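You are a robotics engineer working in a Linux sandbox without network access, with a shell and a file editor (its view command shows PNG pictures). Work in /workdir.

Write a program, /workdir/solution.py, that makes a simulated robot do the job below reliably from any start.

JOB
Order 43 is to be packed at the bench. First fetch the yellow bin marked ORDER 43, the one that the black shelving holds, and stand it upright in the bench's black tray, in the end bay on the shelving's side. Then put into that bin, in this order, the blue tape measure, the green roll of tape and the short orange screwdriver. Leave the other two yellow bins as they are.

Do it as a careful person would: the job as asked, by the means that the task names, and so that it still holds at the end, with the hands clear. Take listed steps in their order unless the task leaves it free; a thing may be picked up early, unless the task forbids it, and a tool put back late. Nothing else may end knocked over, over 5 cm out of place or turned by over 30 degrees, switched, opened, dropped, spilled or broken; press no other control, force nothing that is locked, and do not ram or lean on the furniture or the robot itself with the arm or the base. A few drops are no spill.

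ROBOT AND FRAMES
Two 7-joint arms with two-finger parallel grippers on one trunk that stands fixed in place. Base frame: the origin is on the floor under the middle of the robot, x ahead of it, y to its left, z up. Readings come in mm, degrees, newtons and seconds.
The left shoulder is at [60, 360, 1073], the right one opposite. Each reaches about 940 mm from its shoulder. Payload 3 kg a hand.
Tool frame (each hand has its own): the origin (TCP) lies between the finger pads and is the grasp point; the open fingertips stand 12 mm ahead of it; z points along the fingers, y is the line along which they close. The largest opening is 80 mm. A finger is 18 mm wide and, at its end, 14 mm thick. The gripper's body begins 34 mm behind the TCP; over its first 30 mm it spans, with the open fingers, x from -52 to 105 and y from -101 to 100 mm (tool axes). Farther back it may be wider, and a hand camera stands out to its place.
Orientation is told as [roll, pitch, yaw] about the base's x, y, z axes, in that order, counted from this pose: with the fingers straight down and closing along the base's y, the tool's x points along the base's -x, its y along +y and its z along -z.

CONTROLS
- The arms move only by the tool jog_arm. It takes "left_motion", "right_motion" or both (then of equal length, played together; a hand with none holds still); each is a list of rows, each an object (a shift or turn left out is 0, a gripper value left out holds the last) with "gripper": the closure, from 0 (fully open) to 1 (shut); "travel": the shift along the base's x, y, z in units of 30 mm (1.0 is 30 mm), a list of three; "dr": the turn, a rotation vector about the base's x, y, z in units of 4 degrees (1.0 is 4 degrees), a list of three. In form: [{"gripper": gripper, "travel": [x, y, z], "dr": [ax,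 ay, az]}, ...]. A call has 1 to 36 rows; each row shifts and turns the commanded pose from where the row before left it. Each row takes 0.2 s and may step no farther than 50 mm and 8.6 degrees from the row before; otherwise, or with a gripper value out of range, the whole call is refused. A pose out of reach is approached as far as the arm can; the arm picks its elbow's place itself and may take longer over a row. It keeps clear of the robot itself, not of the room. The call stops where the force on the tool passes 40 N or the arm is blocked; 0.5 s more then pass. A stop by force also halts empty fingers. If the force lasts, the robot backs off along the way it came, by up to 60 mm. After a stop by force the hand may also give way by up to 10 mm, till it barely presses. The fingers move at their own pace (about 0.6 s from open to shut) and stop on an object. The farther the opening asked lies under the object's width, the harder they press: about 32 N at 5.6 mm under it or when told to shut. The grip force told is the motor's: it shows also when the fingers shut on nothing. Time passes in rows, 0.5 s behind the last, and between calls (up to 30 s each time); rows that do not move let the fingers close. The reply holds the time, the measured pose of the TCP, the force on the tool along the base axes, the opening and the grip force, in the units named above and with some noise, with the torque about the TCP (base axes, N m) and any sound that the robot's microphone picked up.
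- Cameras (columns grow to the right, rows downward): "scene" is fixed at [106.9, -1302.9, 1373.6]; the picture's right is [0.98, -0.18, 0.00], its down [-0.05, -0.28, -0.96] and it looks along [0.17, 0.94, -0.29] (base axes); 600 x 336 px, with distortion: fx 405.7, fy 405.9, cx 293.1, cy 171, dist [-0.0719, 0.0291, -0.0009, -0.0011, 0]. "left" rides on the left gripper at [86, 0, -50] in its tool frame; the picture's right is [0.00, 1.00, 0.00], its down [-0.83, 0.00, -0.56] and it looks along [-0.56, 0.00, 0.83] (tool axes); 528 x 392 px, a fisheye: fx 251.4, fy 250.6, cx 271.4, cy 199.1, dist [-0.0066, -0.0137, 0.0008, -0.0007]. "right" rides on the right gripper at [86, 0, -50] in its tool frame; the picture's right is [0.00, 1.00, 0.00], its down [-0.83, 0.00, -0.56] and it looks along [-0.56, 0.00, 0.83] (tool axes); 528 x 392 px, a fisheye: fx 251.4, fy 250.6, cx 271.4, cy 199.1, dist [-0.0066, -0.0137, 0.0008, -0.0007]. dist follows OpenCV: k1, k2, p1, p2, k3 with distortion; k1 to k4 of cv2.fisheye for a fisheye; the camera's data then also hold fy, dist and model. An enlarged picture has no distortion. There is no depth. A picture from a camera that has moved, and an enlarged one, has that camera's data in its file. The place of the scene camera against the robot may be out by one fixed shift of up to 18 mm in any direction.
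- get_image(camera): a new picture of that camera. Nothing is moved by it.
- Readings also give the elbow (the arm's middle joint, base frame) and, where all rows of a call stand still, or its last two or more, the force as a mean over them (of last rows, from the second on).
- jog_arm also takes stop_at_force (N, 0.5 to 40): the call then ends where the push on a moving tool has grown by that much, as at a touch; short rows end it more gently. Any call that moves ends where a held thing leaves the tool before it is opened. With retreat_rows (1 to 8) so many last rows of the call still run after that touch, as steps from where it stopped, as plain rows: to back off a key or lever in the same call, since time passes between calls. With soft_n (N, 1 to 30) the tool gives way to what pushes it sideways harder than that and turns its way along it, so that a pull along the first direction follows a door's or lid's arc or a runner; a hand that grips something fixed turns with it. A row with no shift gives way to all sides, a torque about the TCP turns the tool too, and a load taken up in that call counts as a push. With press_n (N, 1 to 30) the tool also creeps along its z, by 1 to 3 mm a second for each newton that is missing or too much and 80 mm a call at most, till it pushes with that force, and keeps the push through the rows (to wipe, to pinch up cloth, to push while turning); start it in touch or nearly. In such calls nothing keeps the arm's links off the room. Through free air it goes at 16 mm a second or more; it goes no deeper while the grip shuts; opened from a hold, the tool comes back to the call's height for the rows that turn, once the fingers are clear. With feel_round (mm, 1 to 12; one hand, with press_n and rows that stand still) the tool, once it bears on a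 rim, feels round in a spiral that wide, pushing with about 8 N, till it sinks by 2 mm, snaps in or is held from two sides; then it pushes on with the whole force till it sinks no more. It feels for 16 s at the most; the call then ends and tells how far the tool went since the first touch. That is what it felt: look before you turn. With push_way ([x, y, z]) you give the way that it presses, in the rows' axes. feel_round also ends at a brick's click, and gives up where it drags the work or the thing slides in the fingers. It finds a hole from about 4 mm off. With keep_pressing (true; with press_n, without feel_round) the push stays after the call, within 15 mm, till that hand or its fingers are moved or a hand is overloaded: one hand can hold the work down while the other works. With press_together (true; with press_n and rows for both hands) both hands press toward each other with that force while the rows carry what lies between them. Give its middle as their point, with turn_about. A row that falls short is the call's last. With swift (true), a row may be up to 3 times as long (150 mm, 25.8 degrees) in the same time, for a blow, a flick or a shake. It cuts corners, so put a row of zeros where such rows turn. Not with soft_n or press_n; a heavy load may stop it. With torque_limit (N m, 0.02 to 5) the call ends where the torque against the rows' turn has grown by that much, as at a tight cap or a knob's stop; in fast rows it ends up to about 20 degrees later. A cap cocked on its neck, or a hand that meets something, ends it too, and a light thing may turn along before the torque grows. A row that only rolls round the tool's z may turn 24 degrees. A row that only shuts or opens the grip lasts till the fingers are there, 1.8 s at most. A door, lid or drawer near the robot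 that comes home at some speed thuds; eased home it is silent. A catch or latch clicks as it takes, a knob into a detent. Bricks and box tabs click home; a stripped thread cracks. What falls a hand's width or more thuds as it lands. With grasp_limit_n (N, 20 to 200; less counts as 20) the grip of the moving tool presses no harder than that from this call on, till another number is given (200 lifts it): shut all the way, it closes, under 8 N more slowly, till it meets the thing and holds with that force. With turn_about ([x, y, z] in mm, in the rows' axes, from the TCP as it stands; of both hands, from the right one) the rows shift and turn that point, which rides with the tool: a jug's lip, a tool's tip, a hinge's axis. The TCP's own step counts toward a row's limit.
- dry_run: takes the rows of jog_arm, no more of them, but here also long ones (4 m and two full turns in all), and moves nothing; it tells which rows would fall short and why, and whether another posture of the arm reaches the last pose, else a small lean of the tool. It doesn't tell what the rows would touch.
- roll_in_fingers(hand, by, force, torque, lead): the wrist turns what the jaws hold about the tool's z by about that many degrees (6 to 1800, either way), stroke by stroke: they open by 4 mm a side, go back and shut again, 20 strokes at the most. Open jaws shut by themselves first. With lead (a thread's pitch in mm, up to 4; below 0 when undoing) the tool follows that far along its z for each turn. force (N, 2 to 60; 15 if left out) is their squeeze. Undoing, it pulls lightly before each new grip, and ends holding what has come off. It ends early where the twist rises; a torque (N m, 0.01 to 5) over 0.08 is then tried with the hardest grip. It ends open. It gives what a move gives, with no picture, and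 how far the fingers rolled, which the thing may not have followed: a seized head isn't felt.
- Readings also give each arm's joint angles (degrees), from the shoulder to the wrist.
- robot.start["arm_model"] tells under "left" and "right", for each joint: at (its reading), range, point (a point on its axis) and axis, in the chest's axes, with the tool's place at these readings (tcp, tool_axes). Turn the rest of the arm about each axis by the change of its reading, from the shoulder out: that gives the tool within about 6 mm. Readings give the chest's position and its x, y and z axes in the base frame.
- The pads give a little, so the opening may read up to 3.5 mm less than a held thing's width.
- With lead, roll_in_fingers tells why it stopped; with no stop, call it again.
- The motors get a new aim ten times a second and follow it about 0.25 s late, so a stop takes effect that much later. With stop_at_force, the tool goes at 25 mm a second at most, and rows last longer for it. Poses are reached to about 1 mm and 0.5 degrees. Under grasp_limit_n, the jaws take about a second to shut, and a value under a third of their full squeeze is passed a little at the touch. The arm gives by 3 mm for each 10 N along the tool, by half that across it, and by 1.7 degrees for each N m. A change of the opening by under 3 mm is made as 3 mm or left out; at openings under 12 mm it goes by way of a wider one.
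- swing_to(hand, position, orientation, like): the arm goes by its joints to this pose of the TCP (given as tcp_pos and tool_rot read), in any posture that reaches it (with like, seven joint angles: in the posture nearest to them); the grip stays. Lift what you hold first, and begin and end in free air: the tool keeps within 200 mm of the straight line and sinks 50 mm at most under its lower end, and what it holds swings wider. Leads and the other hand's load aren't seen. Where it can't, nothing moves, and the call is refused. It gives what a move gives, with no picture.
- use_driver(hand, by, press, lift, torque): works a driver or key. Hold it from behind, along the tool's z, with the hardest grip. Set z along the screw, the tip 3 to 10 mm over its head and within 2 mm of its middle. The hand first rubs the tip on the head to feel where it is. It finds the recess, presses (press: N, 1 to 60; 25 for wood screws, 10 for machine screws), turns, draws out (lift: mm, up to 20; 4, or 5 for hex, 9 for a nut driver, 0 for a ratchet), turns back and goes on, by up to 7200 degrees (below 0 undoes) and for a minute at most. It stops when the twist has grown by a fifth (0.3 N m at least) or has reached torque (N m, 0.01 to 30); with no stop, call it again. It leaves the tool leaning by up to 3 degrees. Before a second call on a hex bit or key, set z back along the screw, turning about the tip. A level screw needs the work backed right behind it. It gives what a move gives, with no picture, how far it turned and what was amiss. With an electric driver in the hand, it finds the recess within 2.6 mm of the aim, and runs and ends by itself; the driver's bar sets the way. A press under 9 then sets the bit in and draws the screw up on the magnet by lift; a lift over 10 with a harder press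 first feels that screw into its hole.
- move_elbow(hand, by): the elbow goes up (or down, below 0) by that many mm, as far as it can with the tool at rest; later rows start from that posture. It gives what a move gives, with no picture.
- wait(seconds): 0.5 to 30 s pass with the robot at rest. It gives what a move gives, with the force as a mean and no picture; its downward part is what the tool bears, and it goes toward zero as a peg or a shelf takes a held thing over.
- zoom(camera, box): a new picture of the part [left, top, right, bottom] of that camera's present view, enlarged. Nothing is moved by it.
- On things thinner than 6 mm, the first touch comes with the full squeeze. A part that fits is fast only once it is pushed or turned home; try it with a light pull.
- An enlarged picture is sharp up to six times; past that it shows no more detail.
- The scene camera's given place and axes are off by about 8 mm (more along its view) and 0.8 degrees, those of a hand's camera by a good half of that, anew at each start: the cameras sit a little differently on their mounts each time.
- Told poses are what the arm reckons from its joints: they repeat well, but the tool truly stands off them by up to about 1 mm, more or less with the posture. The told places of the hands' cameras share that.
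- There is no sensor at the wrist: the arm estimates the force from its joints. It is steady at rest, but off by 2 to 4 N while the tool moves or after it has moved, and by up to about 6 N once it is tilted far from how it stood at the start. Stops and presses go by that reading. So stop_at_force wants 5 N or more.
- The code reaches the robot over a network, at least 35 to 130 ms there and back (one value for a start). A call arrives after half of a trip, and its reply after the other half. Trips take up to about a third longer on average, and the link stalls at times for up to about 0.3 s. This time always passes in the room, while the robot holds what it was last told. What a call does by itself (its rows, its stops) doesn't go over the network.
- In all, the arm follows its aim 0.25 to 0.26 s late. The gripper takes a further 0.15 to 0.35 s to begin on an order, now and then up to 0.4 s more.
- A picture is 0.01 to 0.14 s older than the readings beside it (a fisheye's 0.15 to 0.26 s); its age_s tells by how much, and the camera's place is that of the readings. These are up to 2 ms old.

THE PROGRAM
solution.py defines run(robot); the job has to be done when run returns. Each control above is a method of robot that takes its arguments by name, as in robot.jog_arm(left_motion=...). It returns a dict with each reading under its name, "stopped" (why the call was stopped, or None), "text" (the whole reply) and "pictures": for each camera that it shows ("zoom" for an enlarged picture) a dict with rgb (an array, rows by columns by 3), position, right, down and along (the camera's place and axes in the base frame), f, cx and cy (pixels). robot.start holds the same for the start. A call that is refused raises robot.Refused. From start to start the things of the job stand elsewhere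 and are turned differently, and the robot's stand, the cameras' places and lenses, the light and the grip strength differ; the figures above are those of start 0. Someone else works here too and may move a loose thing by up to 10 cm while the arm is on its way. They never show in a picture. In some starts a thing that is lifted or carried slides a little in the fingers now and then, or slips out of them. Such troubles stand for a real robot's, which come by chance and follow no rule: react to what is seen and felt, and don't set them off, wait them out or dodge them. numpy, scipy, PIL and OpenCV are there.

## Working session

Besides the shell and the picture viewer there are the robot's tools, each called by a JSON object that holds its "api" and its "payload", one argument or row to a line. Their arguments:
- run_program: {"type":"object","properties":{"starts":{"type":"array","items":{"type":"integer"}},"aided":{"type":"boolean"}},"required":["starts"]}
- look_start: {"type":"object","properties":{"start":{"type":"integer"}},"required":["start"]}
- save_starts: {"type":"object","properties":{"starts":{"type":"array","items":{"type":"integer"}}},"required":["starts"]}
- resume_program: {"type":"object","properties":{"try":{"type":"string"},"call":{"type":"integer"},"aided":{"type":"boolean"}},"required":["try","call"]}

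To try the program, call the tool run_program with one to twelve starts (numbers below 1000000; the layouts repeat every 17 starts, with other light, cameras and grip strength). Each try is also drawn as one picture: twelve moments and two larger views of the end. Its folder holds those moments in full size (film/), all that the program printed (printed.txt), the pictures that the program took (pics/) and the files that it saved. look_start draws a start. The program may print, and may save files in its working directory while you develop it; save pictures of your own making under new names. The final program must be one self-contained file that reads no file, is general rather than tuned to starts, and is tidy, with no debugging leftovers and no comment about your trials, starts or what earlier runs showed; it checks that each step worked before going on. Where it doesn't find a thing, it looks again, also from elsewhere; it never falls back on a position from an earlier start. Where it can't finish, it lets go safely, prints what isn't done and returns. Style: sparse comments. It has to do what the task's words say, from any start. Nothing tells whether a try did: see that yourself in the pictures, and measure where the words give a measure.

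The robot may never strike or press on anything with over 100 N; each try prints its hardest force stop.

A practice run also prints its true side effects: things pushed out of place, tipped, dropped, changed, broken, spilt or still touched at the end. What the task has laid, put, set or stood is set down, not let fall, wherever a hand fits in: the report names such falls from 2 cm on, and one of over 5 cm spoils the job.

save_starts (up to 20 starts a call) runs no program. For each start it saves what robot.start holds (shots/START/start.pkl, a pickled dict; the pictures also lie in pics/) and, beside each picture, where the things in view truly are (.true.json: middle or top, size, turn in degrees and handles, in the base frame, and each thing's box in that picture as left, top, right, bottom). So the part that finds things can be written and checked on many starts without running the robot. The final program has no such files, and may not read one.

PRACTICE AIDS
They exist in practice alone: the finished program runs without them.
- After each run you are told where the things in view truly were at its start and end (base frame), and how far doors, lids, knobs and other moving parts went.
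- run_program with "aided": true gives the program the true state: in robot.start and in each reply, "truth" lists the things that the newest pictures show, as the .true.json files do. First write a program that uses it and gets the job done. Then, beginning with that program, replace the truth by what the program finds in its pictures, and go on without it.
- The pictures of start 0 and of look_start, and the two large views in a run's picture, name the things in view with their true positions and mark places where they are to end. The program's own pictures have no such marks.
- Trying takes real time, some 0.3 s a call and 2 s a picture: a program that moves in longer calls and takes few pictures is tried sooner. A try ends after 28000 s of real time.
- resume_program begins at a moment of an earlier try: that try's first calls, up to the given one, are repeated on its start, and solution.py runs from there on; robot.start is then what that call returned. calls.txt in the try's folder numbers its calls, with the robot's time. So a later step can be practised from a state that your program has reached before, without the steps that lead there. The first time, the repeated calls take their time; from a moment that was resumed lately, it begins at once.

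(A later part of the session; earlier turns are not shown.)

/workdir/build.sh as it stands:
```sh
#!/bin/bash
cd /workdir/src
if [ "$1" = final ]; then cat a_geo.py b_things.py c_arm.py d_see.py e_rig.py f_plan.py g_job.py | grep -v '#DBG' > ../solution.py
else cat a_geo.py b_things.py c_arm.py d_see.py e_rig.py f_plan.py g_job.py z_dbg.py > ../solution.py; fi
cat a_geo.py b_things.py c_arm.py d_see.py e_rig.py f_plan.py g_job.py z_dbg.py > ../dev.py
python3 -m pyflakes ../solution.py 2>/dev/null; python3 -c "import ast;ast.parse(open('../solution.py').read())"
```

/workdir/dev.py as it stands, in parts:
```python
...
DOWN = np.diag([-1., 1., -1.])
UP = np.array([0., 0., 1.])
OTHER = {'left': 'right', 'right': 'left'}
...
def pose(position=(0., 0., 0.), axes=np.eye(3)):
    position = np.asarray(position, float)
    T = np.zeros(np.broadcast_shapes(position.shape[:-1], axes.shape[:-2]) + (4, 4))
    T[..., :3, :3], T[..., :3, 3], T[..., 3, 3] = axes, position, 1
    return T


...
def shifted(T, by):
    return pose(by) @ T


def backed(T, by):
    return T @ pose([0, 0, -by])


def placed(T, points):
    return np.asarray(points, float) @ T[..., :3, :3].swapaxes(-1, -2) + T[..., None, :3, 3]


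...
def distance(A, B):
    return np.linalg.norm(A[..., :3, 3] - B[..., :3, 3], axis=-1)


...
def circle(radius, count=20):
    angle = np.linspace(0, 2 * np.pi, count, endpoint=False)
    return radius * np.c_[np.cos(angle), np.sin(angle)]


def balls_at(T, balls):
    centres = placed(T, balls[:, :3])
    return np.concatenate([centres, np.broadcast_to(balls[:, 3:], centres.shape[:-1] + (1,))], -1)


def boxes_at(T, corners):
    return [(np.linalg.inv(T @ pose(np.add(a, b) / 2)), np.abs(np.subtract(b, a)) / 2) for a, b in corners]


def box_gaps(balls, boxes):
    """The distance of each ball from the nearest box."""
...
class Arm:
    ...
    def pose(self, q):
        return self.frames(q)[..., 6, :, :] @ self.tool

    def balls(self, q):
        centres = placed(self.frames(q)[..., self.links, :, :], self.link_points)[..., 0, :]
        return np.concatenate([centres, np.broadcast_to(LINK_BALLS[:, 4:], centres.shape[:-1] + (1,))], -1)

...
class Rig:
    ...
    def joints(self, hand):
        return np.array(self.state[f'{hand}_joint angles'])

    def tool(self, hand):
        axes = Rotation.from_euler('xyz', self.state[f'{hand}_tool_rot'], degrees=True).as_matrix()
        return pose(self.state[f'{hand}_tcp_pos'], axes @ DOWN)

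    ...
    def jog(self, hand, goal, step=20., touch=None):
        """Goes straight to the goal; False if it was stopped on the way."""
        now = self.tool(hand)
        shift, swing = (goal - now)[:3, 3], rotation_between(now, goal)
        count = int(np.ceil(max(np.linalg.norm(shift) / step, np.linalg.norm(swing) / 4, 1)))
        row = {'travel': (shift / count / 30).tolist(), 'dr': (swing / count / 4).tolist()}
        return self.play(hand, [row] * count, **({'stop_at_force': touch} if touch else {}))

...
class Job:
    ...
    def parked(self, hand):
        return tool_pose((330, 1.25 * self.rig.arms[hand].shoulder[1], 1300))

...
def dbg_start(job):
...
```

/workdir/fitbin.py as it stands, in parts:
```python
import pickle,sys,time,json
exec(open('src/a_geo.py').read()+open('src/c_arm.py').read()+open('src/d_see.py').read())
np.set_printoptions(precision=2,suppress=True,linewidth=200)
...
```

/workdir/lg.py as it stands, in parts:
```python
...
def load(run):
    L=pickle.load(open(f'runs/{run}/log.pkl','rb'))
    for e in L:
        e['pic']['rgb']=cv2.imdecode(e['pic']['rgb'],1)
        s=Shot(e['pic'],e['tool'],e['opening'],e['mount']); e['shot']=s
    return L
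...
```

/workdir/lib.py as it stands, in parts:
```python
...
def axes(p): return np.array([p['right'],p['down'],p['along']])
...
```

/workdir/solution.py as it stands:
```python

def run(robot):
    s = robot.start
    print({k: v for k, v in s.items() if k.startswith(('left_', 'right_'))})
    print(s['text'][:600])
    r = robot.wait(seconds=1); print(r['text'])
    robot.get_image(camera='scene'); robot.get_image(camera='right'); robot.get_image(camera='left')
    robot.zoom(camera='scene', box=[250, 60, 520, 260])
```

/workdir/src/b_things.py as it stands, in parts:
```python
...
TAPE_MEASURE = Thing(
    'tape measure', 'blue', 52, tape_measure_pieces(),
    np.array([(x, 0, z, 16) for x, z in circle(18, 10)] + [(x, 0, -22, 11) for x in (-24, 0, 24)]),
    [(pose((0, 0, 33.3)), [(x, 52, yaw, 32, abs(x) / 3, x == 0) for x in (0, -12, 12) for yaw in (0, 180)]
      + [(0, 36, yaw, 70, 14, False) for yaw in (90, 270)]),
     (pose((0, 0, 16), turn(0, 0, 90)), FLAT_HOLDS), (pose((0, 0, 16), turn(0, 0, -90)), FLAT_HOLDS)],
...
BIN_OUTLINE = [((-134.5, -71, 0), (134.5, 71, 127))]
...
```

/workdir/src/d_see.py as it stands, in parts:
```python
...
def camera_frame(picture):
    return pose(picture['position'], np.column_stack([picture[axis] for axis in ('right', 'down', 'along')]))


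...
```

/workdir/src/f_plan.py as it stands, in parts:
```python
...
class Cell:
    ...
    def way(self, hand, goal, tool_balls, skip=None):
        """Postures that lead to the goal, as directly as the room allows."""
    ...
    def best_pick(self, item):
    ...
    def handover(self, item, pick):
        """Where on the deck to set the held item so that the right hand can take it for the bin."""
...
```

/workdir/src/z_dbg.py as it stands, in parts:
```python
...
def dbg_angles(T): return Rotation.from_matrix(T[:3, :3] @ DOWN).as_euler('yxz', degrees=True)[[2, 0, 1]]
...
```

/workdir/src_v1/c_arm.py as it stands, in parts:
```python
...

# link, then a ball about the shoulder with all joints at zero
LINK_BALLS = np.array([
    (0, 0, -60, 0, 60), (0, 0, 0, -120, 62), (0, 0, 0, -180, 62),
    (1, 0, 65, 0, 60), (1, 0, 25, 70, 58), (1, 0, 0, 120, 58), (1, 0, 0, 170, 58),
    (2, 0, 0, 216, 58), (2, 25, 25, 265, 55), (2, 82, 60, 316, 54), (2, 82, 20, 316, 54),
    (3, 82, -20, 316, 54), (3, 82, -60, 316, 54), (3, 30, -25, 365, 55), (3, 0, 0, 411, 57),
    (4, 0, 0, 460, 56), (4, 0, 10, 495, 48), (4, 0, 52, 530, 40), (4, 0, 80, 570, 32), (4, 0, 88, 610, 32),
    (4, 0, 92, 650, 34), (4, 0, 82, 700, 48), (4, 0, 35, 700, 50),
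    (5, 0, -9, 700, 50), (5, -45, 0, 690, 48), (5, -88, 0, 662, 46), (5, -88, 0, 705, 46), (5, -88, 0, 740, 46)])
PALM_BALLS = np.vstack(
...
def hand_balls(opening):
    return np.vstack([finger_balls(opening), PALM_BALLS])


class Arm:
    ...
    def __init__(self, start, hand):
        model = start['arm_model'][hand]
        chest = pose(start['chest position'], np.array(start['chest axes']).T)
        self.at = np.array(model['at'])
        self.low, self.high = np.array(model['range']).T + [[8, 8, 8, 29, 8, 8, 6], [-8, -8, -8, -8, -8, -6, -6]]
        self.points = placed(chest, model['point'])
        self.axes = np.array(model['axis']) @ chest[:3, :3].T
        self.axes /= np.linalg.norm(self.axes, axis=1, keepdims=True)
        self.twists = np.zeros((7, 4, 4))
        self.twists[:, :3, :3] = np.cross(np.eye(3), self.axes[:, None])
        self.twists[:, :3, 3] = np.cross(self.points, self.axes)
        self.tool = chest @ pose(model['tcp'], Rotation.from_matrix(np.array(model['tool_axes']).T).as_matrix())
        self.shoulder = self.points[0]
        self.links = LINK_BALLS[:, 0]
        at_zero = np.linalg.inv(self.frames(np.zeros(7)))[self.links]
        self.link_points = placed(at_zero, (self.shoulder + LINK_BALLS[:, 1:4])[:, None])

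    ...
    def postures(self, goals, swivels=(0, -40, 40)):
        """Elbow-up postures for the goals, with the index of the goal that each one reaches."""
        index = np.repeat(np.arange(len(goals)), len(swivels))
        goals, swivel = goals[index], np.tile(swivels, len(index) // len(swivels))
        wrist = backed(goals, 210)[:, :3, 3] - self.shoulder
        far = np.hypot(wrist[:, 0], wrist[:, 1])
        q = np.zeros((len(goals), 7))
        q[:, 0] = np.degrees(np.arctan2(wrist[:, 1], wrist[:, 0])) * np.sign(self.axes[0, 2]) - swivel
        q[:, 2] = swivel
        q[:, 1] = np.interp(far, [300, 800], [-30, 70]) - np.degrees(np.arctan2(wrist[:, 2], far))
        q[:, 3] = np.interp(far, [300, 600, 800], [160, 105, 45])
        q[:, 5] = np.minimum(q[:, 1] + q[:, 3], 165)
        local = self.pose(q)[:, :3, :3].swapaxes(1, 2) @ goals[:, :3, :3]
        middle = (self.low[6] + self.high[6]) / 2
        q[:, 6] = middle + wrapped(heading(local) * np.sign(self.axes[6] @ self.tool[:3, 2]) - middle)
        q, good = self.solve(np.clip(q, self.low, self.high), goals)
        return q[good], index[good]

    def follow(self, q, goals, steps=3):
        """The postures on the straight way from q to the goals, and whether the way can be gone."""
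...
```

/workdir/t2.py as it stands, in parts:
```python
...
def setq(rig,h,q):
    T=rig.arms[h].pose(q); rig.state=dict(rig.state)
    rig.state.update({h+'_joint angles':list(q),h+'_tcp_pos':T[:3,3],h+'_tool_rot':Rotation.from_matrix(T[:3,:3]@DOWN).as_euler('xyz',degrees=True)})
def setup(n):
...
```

View /workdir/pics/a.png

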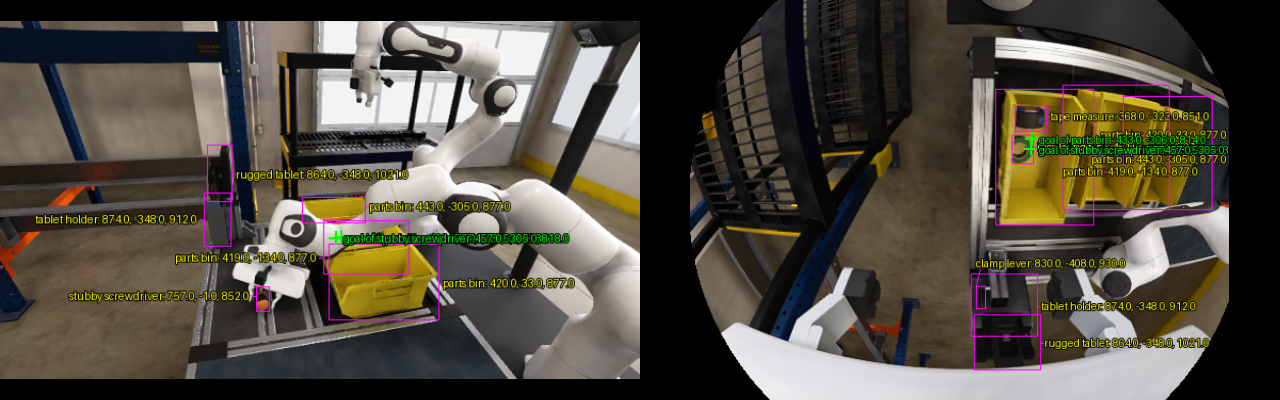

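```bash
cd /workdir; cat > t6.py <<'E'
from t2 import *
job=setup(8); rig=job.rig
Q={'left':np.array([39.9,57,-10,67,-37.8,61.4,-58.9]),'right':np.array([-18.6,-45,.2,124.3,.1,100.8,-18.5])}
for h in Q: print(h, rig.arms[h].axes.round(2).tolist(), rig.arms[h].at, (rig.arms[h].pose(Q[h]))[:3,3])
ims=[]
for name,sc in (('264_scene',2),):
    j=json.load(open(f'runs/014_start8/pics/{name}.json')); im=cv2.resize(cv2.imread(f'runs/014_start8/pics/{name}.png'),None,fx=sc,fy=sc,interpolation=cv2.INTER_CUBIC)
    print(list(j))
    inv=np.linalg.inv(camera_frame(j))
    for h in Q:
        for l,b in zip(rig.arms[h].links,rig.arms[h].balls(Q[h])):
            p=placed(inv,[b[:3]])[0]; x,y=p[:2]/p[2]; r2=x*x+y*y; k=1+j['dist'][0]*r2+j['dist'][1]*r2*r2
            cv2.circle(im,(int(sc*(j['cx']+j['f']*x*k)),int(sc*(j['cy']+j['f']*y*k))),int(sc*j['f']*b[3]/p[2]),[(255,0,0),(0,255,0),(0,0,255),(255,255,0),(255,0,255),(0,255,255)][int(l)],1)
    ims.append(im)
cv2.imwrite('pics/a.png',ims[0])
E
python3 t6.py
```

```text
left [[0.0, 0.0, -1.0], [0.78, 0.63, 0.0], [0.03, -0.04, -1.0], [0.81, 0.59, 0.0], [-0.54, 0.74, -0.41], [0.81, 0.59, 0.0], [-0.0, 0.0, 1.0]] [ 51.   -3.2   2.8  68.7   0.1 114.4  53.8] [753.9  27.5 859.7]
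right [[0.0, 0.0, 1.0], [-0.1, 0.99, 0.0], [-0.61, -0.06, 0.79], [-0.01, 1.0, 0.07], [0.91, -0.02, 0.41], [0.02, 1.0, 0.0], [0.0, 0.0, -1.0]] [  5.9 -38.1  -6.8 103.9  -4.6 113.9  -1.2] [ 330.  -449.1 1300. ]
['position', 'right', 'down', 'along', 'f', 'cx', 'cy', 'fy', 'dist', 'model', 'age_s']
```

View /workdir/pics/a.png

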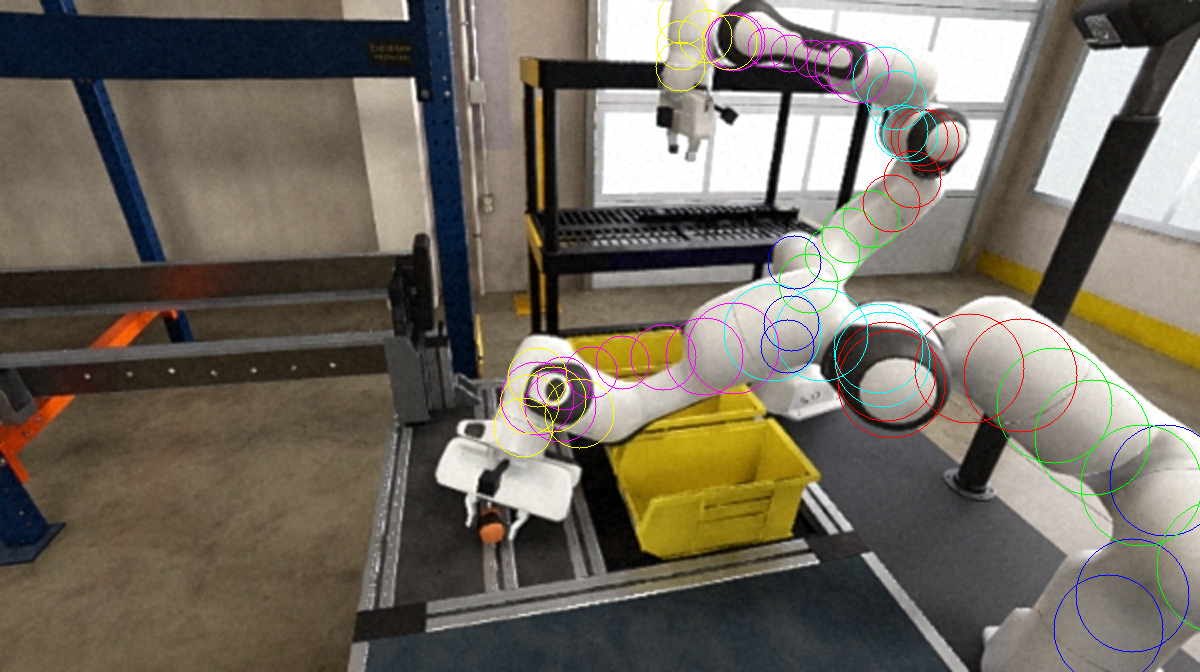

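```bash
cd /workdir; python3 - <<'E'
p='src/c_arm.py'; s=open(p).read()
s=s.replace("""(self.shoulder + LINK_BALLS[:, 1:4])[:, None])""","""(self.shoulder + LINK_BALLS[:, 1:4] * [1, self.side, 1])[:, None])""")
s=s.replace("""        self.shoulder = self.points[0]
""","""        self.shoulder, self.side = self.points[0], np.sign(self.axes[0, 2])
""")
s=s.replace("* np.sign(self.axes[0, 2]) - swivel","* self.side - swivel")
s=s.replace("# link, then a ball about the shoulder with all joints at zero","# link, then a ball about the right shoulder with all joints at zero; the left arm is its mirror image")
open(p,'w').write(s)
E
./build.sh; python3 t6.py >/dev/null; python3 - <<'E'
import os; os.chdir('/workdir')
from t2 import *
job=setup(8); rig,cell=job.rig,job.cell; arm=rig.arms['left']
B=arm.balls(np.array([39.9,57,-10,67,-37.8,61.4,-58.9])); ob=[b for T in cell.other_bins for b in boxes_at(T,BIN_OUTLINE)]
print(box_gaps(B,ob).round()[11:])
E
```

```text
[200. 218. 205. 195. 169. 152. 114.  83.  56.  30.  -3.  33.  72.  81. 103.  96.  98.]
```

View /workdir/pics/a.png

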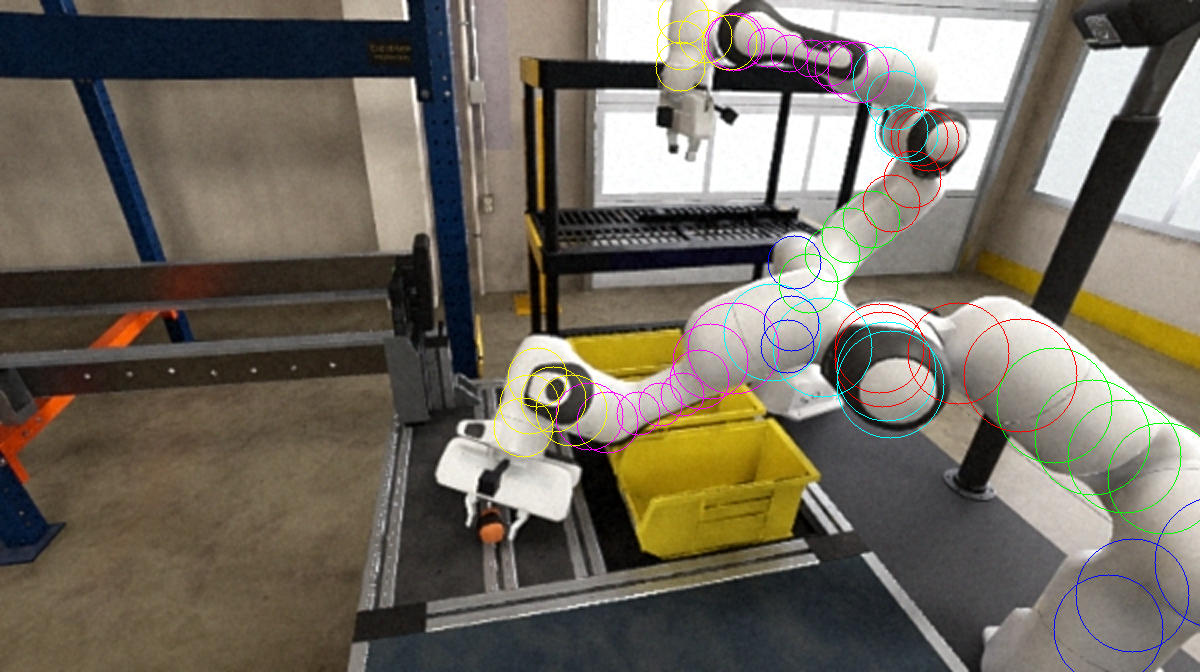

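```bash
cd /workdir; sed -i 's/(5, -88, 0, 662, 46)/(5, -88, 0, 655, 46)/' src/c_arm.py; ./build.sh; cat > t5.py <<'E'
from t2 import *
job=setup(1); rig,cell=job.rig,job.cell; arm=rig.arms['right']
setq(rig,'right',np.array([25.4,51.4,-6.5,67.2,-40.3,44.,-99.8]))
it=TAPE_MEASURE; p=cell.best_pick(it); print(dbg_angles(p.grasp),p.hover)
g,hover,spot=cell.handover(it,p); print(g[:3,3],dbg_angles(g),hover)
q=arm.follow(p.hover[None],shifted(backed(p.grasp,15),25*UP)[None])[0][0,-1]; setq(rig,'right',q); print(q)
del cell.lying[it]
for w in cell.way('right',hover,np.vstack([hand_balls(32),balls_at(p.held,it.balls)])): print(w,arm.pose(w)[:3,3],dbg_angles(arm.pose(w)))
print(arm.low,arm.high, np.array(rig.robot.start['arm_model']['right']['range']).T)
E
python3 t5.py
```

```text
[147.  40.   0.] [ 25.5  51.9  -6.6  66.4 -39.9  44.6 -99.7]
[793.  54. 878.] [-93.  40.   0.] [15.3 50.7  7.4 67.2 40.  52.9 90.1]
[  21.6   63.4   -5.8   51.   -37.2   46.1 -105.1]
[  21.7   36.8   -2.2   48.2  -31.4   71.4 -122.9] [ 833.  -169.  1264.5] [147.  40.  -0.]
[ 20.6  42.6  -1.7  35.   -8.7  90.  -47.2] [ 788.  -134.  1233.1] [ 65.5  -1.4 -15.8]
[15.9 43.5  3.6 35.  11.1 94.1 34.3] [ 760.3  -89.  1215.8] [-14.6   1.3  15.4]
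[ 12.6  29.2   5.1  58.5  35.5  79.2 107. ] [ 736.1  -48.4 1264.5] [-93.  40.   0.]
[15.3 50.7  7.4 67.2 40.  52.9 90.1] [790.   -3.8 946.9] [-93.  40.   0.]
[-156.  -91. -156.   35. -156.  -25. -203.] [156.  91. 156. 166. 156. 173. 113.] [[-164.  -99. -164.    6. -164.  -33. -209.]
 [ 164.   99.  164.  174.  164.  179.  119.]]
```

```bash
cd /workdir; cat > ex.py <<'E'

def run(robot):
    job = Job(robot); dbg_start(job); rig, cell = job.rig, job.cell; arm = rig.arms['right']
    for hand in OTHER:
        level = job.parked(hand); level[2, 3] = max(level[2, 3], rig.tool(hand)[2, 3] + 20); rig.jog(hand, level, 35)
    def sw(q):
        q = np.array(q, float); goal = arm.pose(q); angles = Rotation.from_matrix(goal[:3, :3] @ DOWN).as_euler('xyz', degrees=True)
        try:
            rig.state = robot.swing_to(hand='right', position=goal[:3, 3].tolist(), orientation=angles.tolist(), like=q.tolist())
            print(q, 'ok', rig.joints('right') - q, f"{distance(rig.tool('right'), goal):.1f}")
        except robot.Refused as e: print(q, 'REFUSED')
    A = [21.7, 26.8, -2.2, 58.2, -31.4, 71.4, -122.9]
    sw([10, 0, 0, 90, 0, 90, -60])
    for j4 in (35, 38, 41, 44, 47):
        sw(A); sw([20.6, 42.6 - (j4 - 35) * .6 - 5, -1.7, j4, -8.7, 90, -47.2])
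    for j4 in (35, 38, 41, 44):
        sw(A); sw([21.7, 36.8, -2.2, j4, -31.4, 61.4, -122.9])
    for j6 in (30, 20, 10):
        sw(A); sw([21.7, 26.8, -2.2, 58, -31.4, j6, -122.9])
    sw(A); sw([21.7, 26.8, -2.2, 58.2, -31.4, 71.4, -202]); sw(A); sw([21.7, 26.8, -2.2, 58.2, -31.4, 71.4, 0]); sw([21.7, 26.8, -2.2, 58.2, -31.4, 71.4, 112])
E
cat dev.py ex.py > solution.py
```

```text
(no output)
```

{"api": "run_program", "payload": {
  "starts": [1],
  "aided": true
}}

```text
start 1: the program ran to its end; ended at 70 s after 32 calls; force stops 0; side effects: none; picture: runs/015_start1/film.png
truly, at the start (base frame, mm): parts bin middle [170.0, -783.0, 1061.0], turned -179.0 degrees; right tray bay top [483.0, -256.0, 814.0], turned -90.0 degrees; tape measure middle [906.0, -148.0, 859.0], turned 177.0 degrees; yellow bin top [170.0, -769.0, 1002.0], turned -179.0 degrees; insulating tape middle [816.0, -205.0, 835.0], turned 103.0 degrees; stubby screwdriver middle [730.0, -87.0, 842.0], turned -109.0 degrees
truly, at the end (base frame, mm): parts bin middle [170.0, -783.0, 1061.0], turned -179.0 degrees; right tray bay top [483.0, -256.0, 814.0], turned -90.0 degrees; tape measure middle [906.0, -148.0, 859.0], turned 177.0 degrees; yellow bin top [170.0, -769.0, 1002.0], turned -179.0 degrees; insulating tape middle [816.0, -205.0, 835.0], turned 103.0 degrees; stubby screwdriver middle [730.0, -87.0, 842.0], turned -109.0 degrees; rugged tablet middle [914.0, -298.0, 1021.0], turned -90.0 degrees; clamp lever middle [880.0, -358.0, 930.0], turned to 0.0 degrees (shut 0.0, open 75.0); tablet holder middle [924.0, -298.0, 912.0], slid to -0.0 (shut 0.0, open 60.0)
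truly, parts that move: clamp lever turns from 0 (shut) to 75 (open) degrees: 0 at the start, 0 to 0 on the way, 0 at the end; tablet holder slides from 0 (shut) to 60 (open) mm: -0 at the start, -0 to -0 on the way, -0 at the end
 58.2  -31.4   71.4 -122.9] ok [-1.8 -0.1  2.9  0.  -1.7  0.4  0.5] 0.4
[ 20.6  35.8  -1.7  38.   -8.7  90.  -47.2] ok [-0.5  0.5  1.  -0.7 -0.6  0.4  0.3] 0.6
[  21.7   26.8   -2.2   58.2  -31.4   71.4 -122.9] ok [-2.3 -0.3  3.5  0.4 -1.7 -0.1  0.6] 0.5
[ 20.6  34.   -1.7  41.   -8.7  90.  -47.2] ok [-0.5  0.   1.2  0.  -1.   0.   0.4] 0.7
[  21.7   26.8   -2.2   58.2  -31.4   71.4 -122.9] ok [-2.4  0.   3.8 -0.1 -2.1  0.7  0.7] 0.4
[ 20.6  32.2  -1.7  44.   -8.7  90.  -47.2] ok [-0.8 -0.7  1.6  1.2 -0.9 -0.7  0.5] 0.6
[  21.7   26.8   -2.2   58.2  -31.4   71.4 -122.9] ok [-2.7  0.3  4.4 -0.6 -2.3  0.9  0.6] 0.6
[ 20.6  30.4  -1.7  47.   -8.7  90.  -47.2] ok [-1.   0.1  1.9 -0.2 -1.   0.3  0.7] 0.7
[  21.7   26.8   -2.2   58.2  -31.4   71.4 -122.9] ok [-0.2  0.2  0.4 -0.4 -0.2  0.5 -0.2] 0.2
[  21.7   36.8   -2.2   35.   -31.4   61.4 -122.9] ok [-0.2  0.4  0.6 -0.8 -0.4  0.7  0.1] 0.5
[  21.7   26.8   -2.2   58.2  -31.4   71.4 -122.9] ok [-0.6 -0.1  0.8  0.  -0.3  0.1 -0.1] 0.8
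[  21.7   36.8   -2.2   38.   -31.4   61.4 -122.9] ok [-0.5  0.8  1.2 -1.5 -0.4  0.9 -0.3] 1.0
[  21.7   26.8   -2.2   58.2  -31.4   71.4 -122.9] ok [-0.7  0.1  1.  -0.1 -0.7  0.1  0.2] 0.6
[  21.7   36.8   -2.2   41.   -31.4   61.4 -122.9] ok [-0.5  0.5  1.4 -1.  -1.1  1.   0.4] 0.9
[  21.7   26.8   -2.2   58.2  -31.4   71.4 -122.9] ok [-0.8 -0.2  1.3  0.3 -0.9  0.   0.3] 0.6
[  21.7   36.8   -2.2   44.   -31.4   61.4 -122.9] ok [-0.8  0.1  1.7 -0.3 -1.3  0.4  0.6] 0.4
[  21.7   26.8   -2.2   58.2  -31.4   71.4 -122.9] ok [-0.9 -0.4  1.5  0.7 -1.2 -0.3  0.5] 0.6
[  21.7   26.8   -2.2   58.   -31.4   30.  -122.9] ok [-3.1  0.1  4.8 -0.4 -3.4  0.9  1.2] 0.6
[  21.7   26.8   -2.2   58.2  -31.4   71.4 -122.9] ok [-1.4 -0.1  2.1  0.2 -1.2  0.   0.4] 0.4
[  21.7   26.8   -2.2   58.   -31.4   20.  -122.9] ok [-1.3  0.1  2.1 -0.4 -1.4  0.8  0.2] 0.4
[  21.7   26.8   -2.2   58.2  -31.4   71.4 -122.9] ok [ 0.7  0.  -1.1 -0.1  0.7 -0.1 -0.6] 0.3
[  21.7   26.8   -2.2   58.   -31.4   10.  -122.9] ok [-2.4  0.2  3.6 -0.5 -3.4  0.6  1.6] 0.5
[  21.7   26.8   -2.2   58.2  -31.4   71.4 -122.9] ok [-0.2  0.1  0.2 -0.1  0.   0.   0.2] 0.4
[  21.7   26.8   -2.2   58.2  -31.4   71.4 -202. ] ok [-2.4  0.   3.8  0.  -2.2  0.5  0.8] 0.2
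[  21.7   26.8   -2.2   58.2  -31.4   71.4 -122.9] ok [ 2.3 -0.1 -3.5  0.3  1.7 -0.5 -0.7] 0.9
[ 21.7  26.8  -2.2  58.2 -31.4  71.4   0. ] ok [ 0.9  0.  -1.5  0.1  0.8 -0.3  0. ] 0.5
[ 21.7  26.8  -2.2  58.2 -31.4  71.4 112. ] ok [ 2.   0.  -3.1  0.1  1.9 -0.5 -0.7] 0.0
```

```bash
cd /workdir; grep -n REFUSED runs/015_start1/printed.txt; head -4 runs/015_start1/printed.txt; cat > ex.py <<'E'

def run(robot):
    job = Job(robot); dbg_start(job); rig, cell = job.rig, job.cell; arm = rig.arms['right']
    print(rig.joints('right'), rig.tool('right')[:3, 3], dbg_angles(rig.tool('right')))
    def sw(q):
        q = np.array(q, float); goal = arm.pose(q); angles = Rotation.from_matrix(goal[:3, :3] @ DOWN).as_euler('xyz', degrees=True)
        try:
            rig.state = robot.swing_to(hand='right', position=goal[:3, 3].tolist(), orientation=angles.tolist(), like=q.tolist())
            print(q, 'ok', rig.joints('right') - q, f"{distance(rig.tool('right'), goal):.1f}")
        except robot.Refused as e: print(q, 'REFUSED')
    q0 = rig.joints('right')
    for q in ([20.6, 42.6, -1.7, 35., -8.7, 90., -47.2], [20.6, 40.6, -1.7, 38., -8.7, 90., -47.2], [20.6, 38.6, -1.7, 42., -8.7, 90., -47.2], [20.6, 42.6, -1.7, 35., -8.7, 90., -30]):
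        sw(q); sw(q0)
E
cat dev.py ex.py > solution.py; sed -n 70,74p runs/013_start1/calls.txt
```

```text
[ 10.   0.   0.  90.   0.  90. -60.] ok [-5.1  0.2  5.1 -0.3  0.1  0.4  0. ] 0.6
[  21.7   26.8   -2.2   58.2  -31.4   71.4 -122.9] ok [-1.5  0.2  2.5 -0.5 -1.3  0.7  0.5] 0.9
[ 20.6  37.6  -1.7  35.   -8.7  90.  -47.2] ok [-0.2  0.2  0.7 -0.4 -0.7  0.2  0.2] 0.6
[  21.7   26.8   -2.2   58.2  -31.4   71.4 -122.9] ok [-1.8 -0.1  2.9  0.  -1.7  0.4  0.5] 0.4
70 114.3 s jog_arm
71 115.4 s wait
72 115.5 s get_image
73 117.4 s swing_to
74 119.9 s jog_arm
```

{"api": "resume_program", "payload": {
  "try": "013_start1",
  "call": 73
}}

```text
start 1: the program crashed; ended at 117 s after 0 calls; force stops 0; side effects: tape measure is still touched; picture: runs/016_start1/film.png
truly, at the start (base frame, mm): parts bin middle [170.0, -783.0, 1061.0], turned -179.0 degrees; right tray bay top [483.0, -256.0, 814.0], turned -90.0 degrees; tape measure middle [906.0, -148.0, 859.0], turned 177.0 degrees; yellow bin top [170.0, -769.0, 1002.0], turned -179.0 degrees; insulating tape middle [816.0, -205.0, 835.0], turned 103.0 degrees; stubby screwdriver middle [730.0, -87.0, 842.0], turned -109.0 degrees
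truly, at the end (base frame, mm): parts bin middle [492.0, -257.0, 877.0], turned 90.0 degrees; right tray bay top [483.0, -256.0, 814.0], turned -90.0 degrees; tape measure middle [833.0, -171.0, 1244.0], turned 147.0 degrees; yellow bin top [506.0, -257.0, 818.0], turned 90.0 degrees; insulating tape middle [816.0, -205.0, 835.0], turned 103.0 degrees; stubby screwdriver middle [730.0, -87.0, 842.0], turned -109.0 degrees; rugged tablet middle [914.0, -298.0, 1021.0], turned -90.0 degrees; tablet holder middle [924.0, -298.0, 912.0], slid to -0.0 (shut 0.0, open 60.0); clamp lever middle [880.0, -358.0, 930.0], turned to 0.0 degrees (shut 0.0, open 75.0)
truly, parts that move: clamp lever turns from 0 (shut) to 75 (open) degrees: 0 at the start, 0 to 0 on the way, 0 at the end; tablet holder slides from 0 (shut) to 60 (open) mm: -0 at the start, -0 to -0 on the way, -0 at the end
Traceback (most recent call last):
  File "solution.py", line 1225, in run
    job = Job(robot); dbg_start(job); rig, cell = job.rig, job.cell; arm = rig.arms['right']
  File "solution.py", line 819, in __init__
    self.rig = Rig(robot)
               ~~~^^^^^^^
  File "solution.py", line 548, in __init__
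    self.cameras = {hand: np.linalg.inv(self.tool(hand)) @ camera_frame(robot.start['pictures'][hand])
                                                                        ~~~~~~~~~~~~~~~~~~~~~~~^^^^^^
KeyError: 'left'
```

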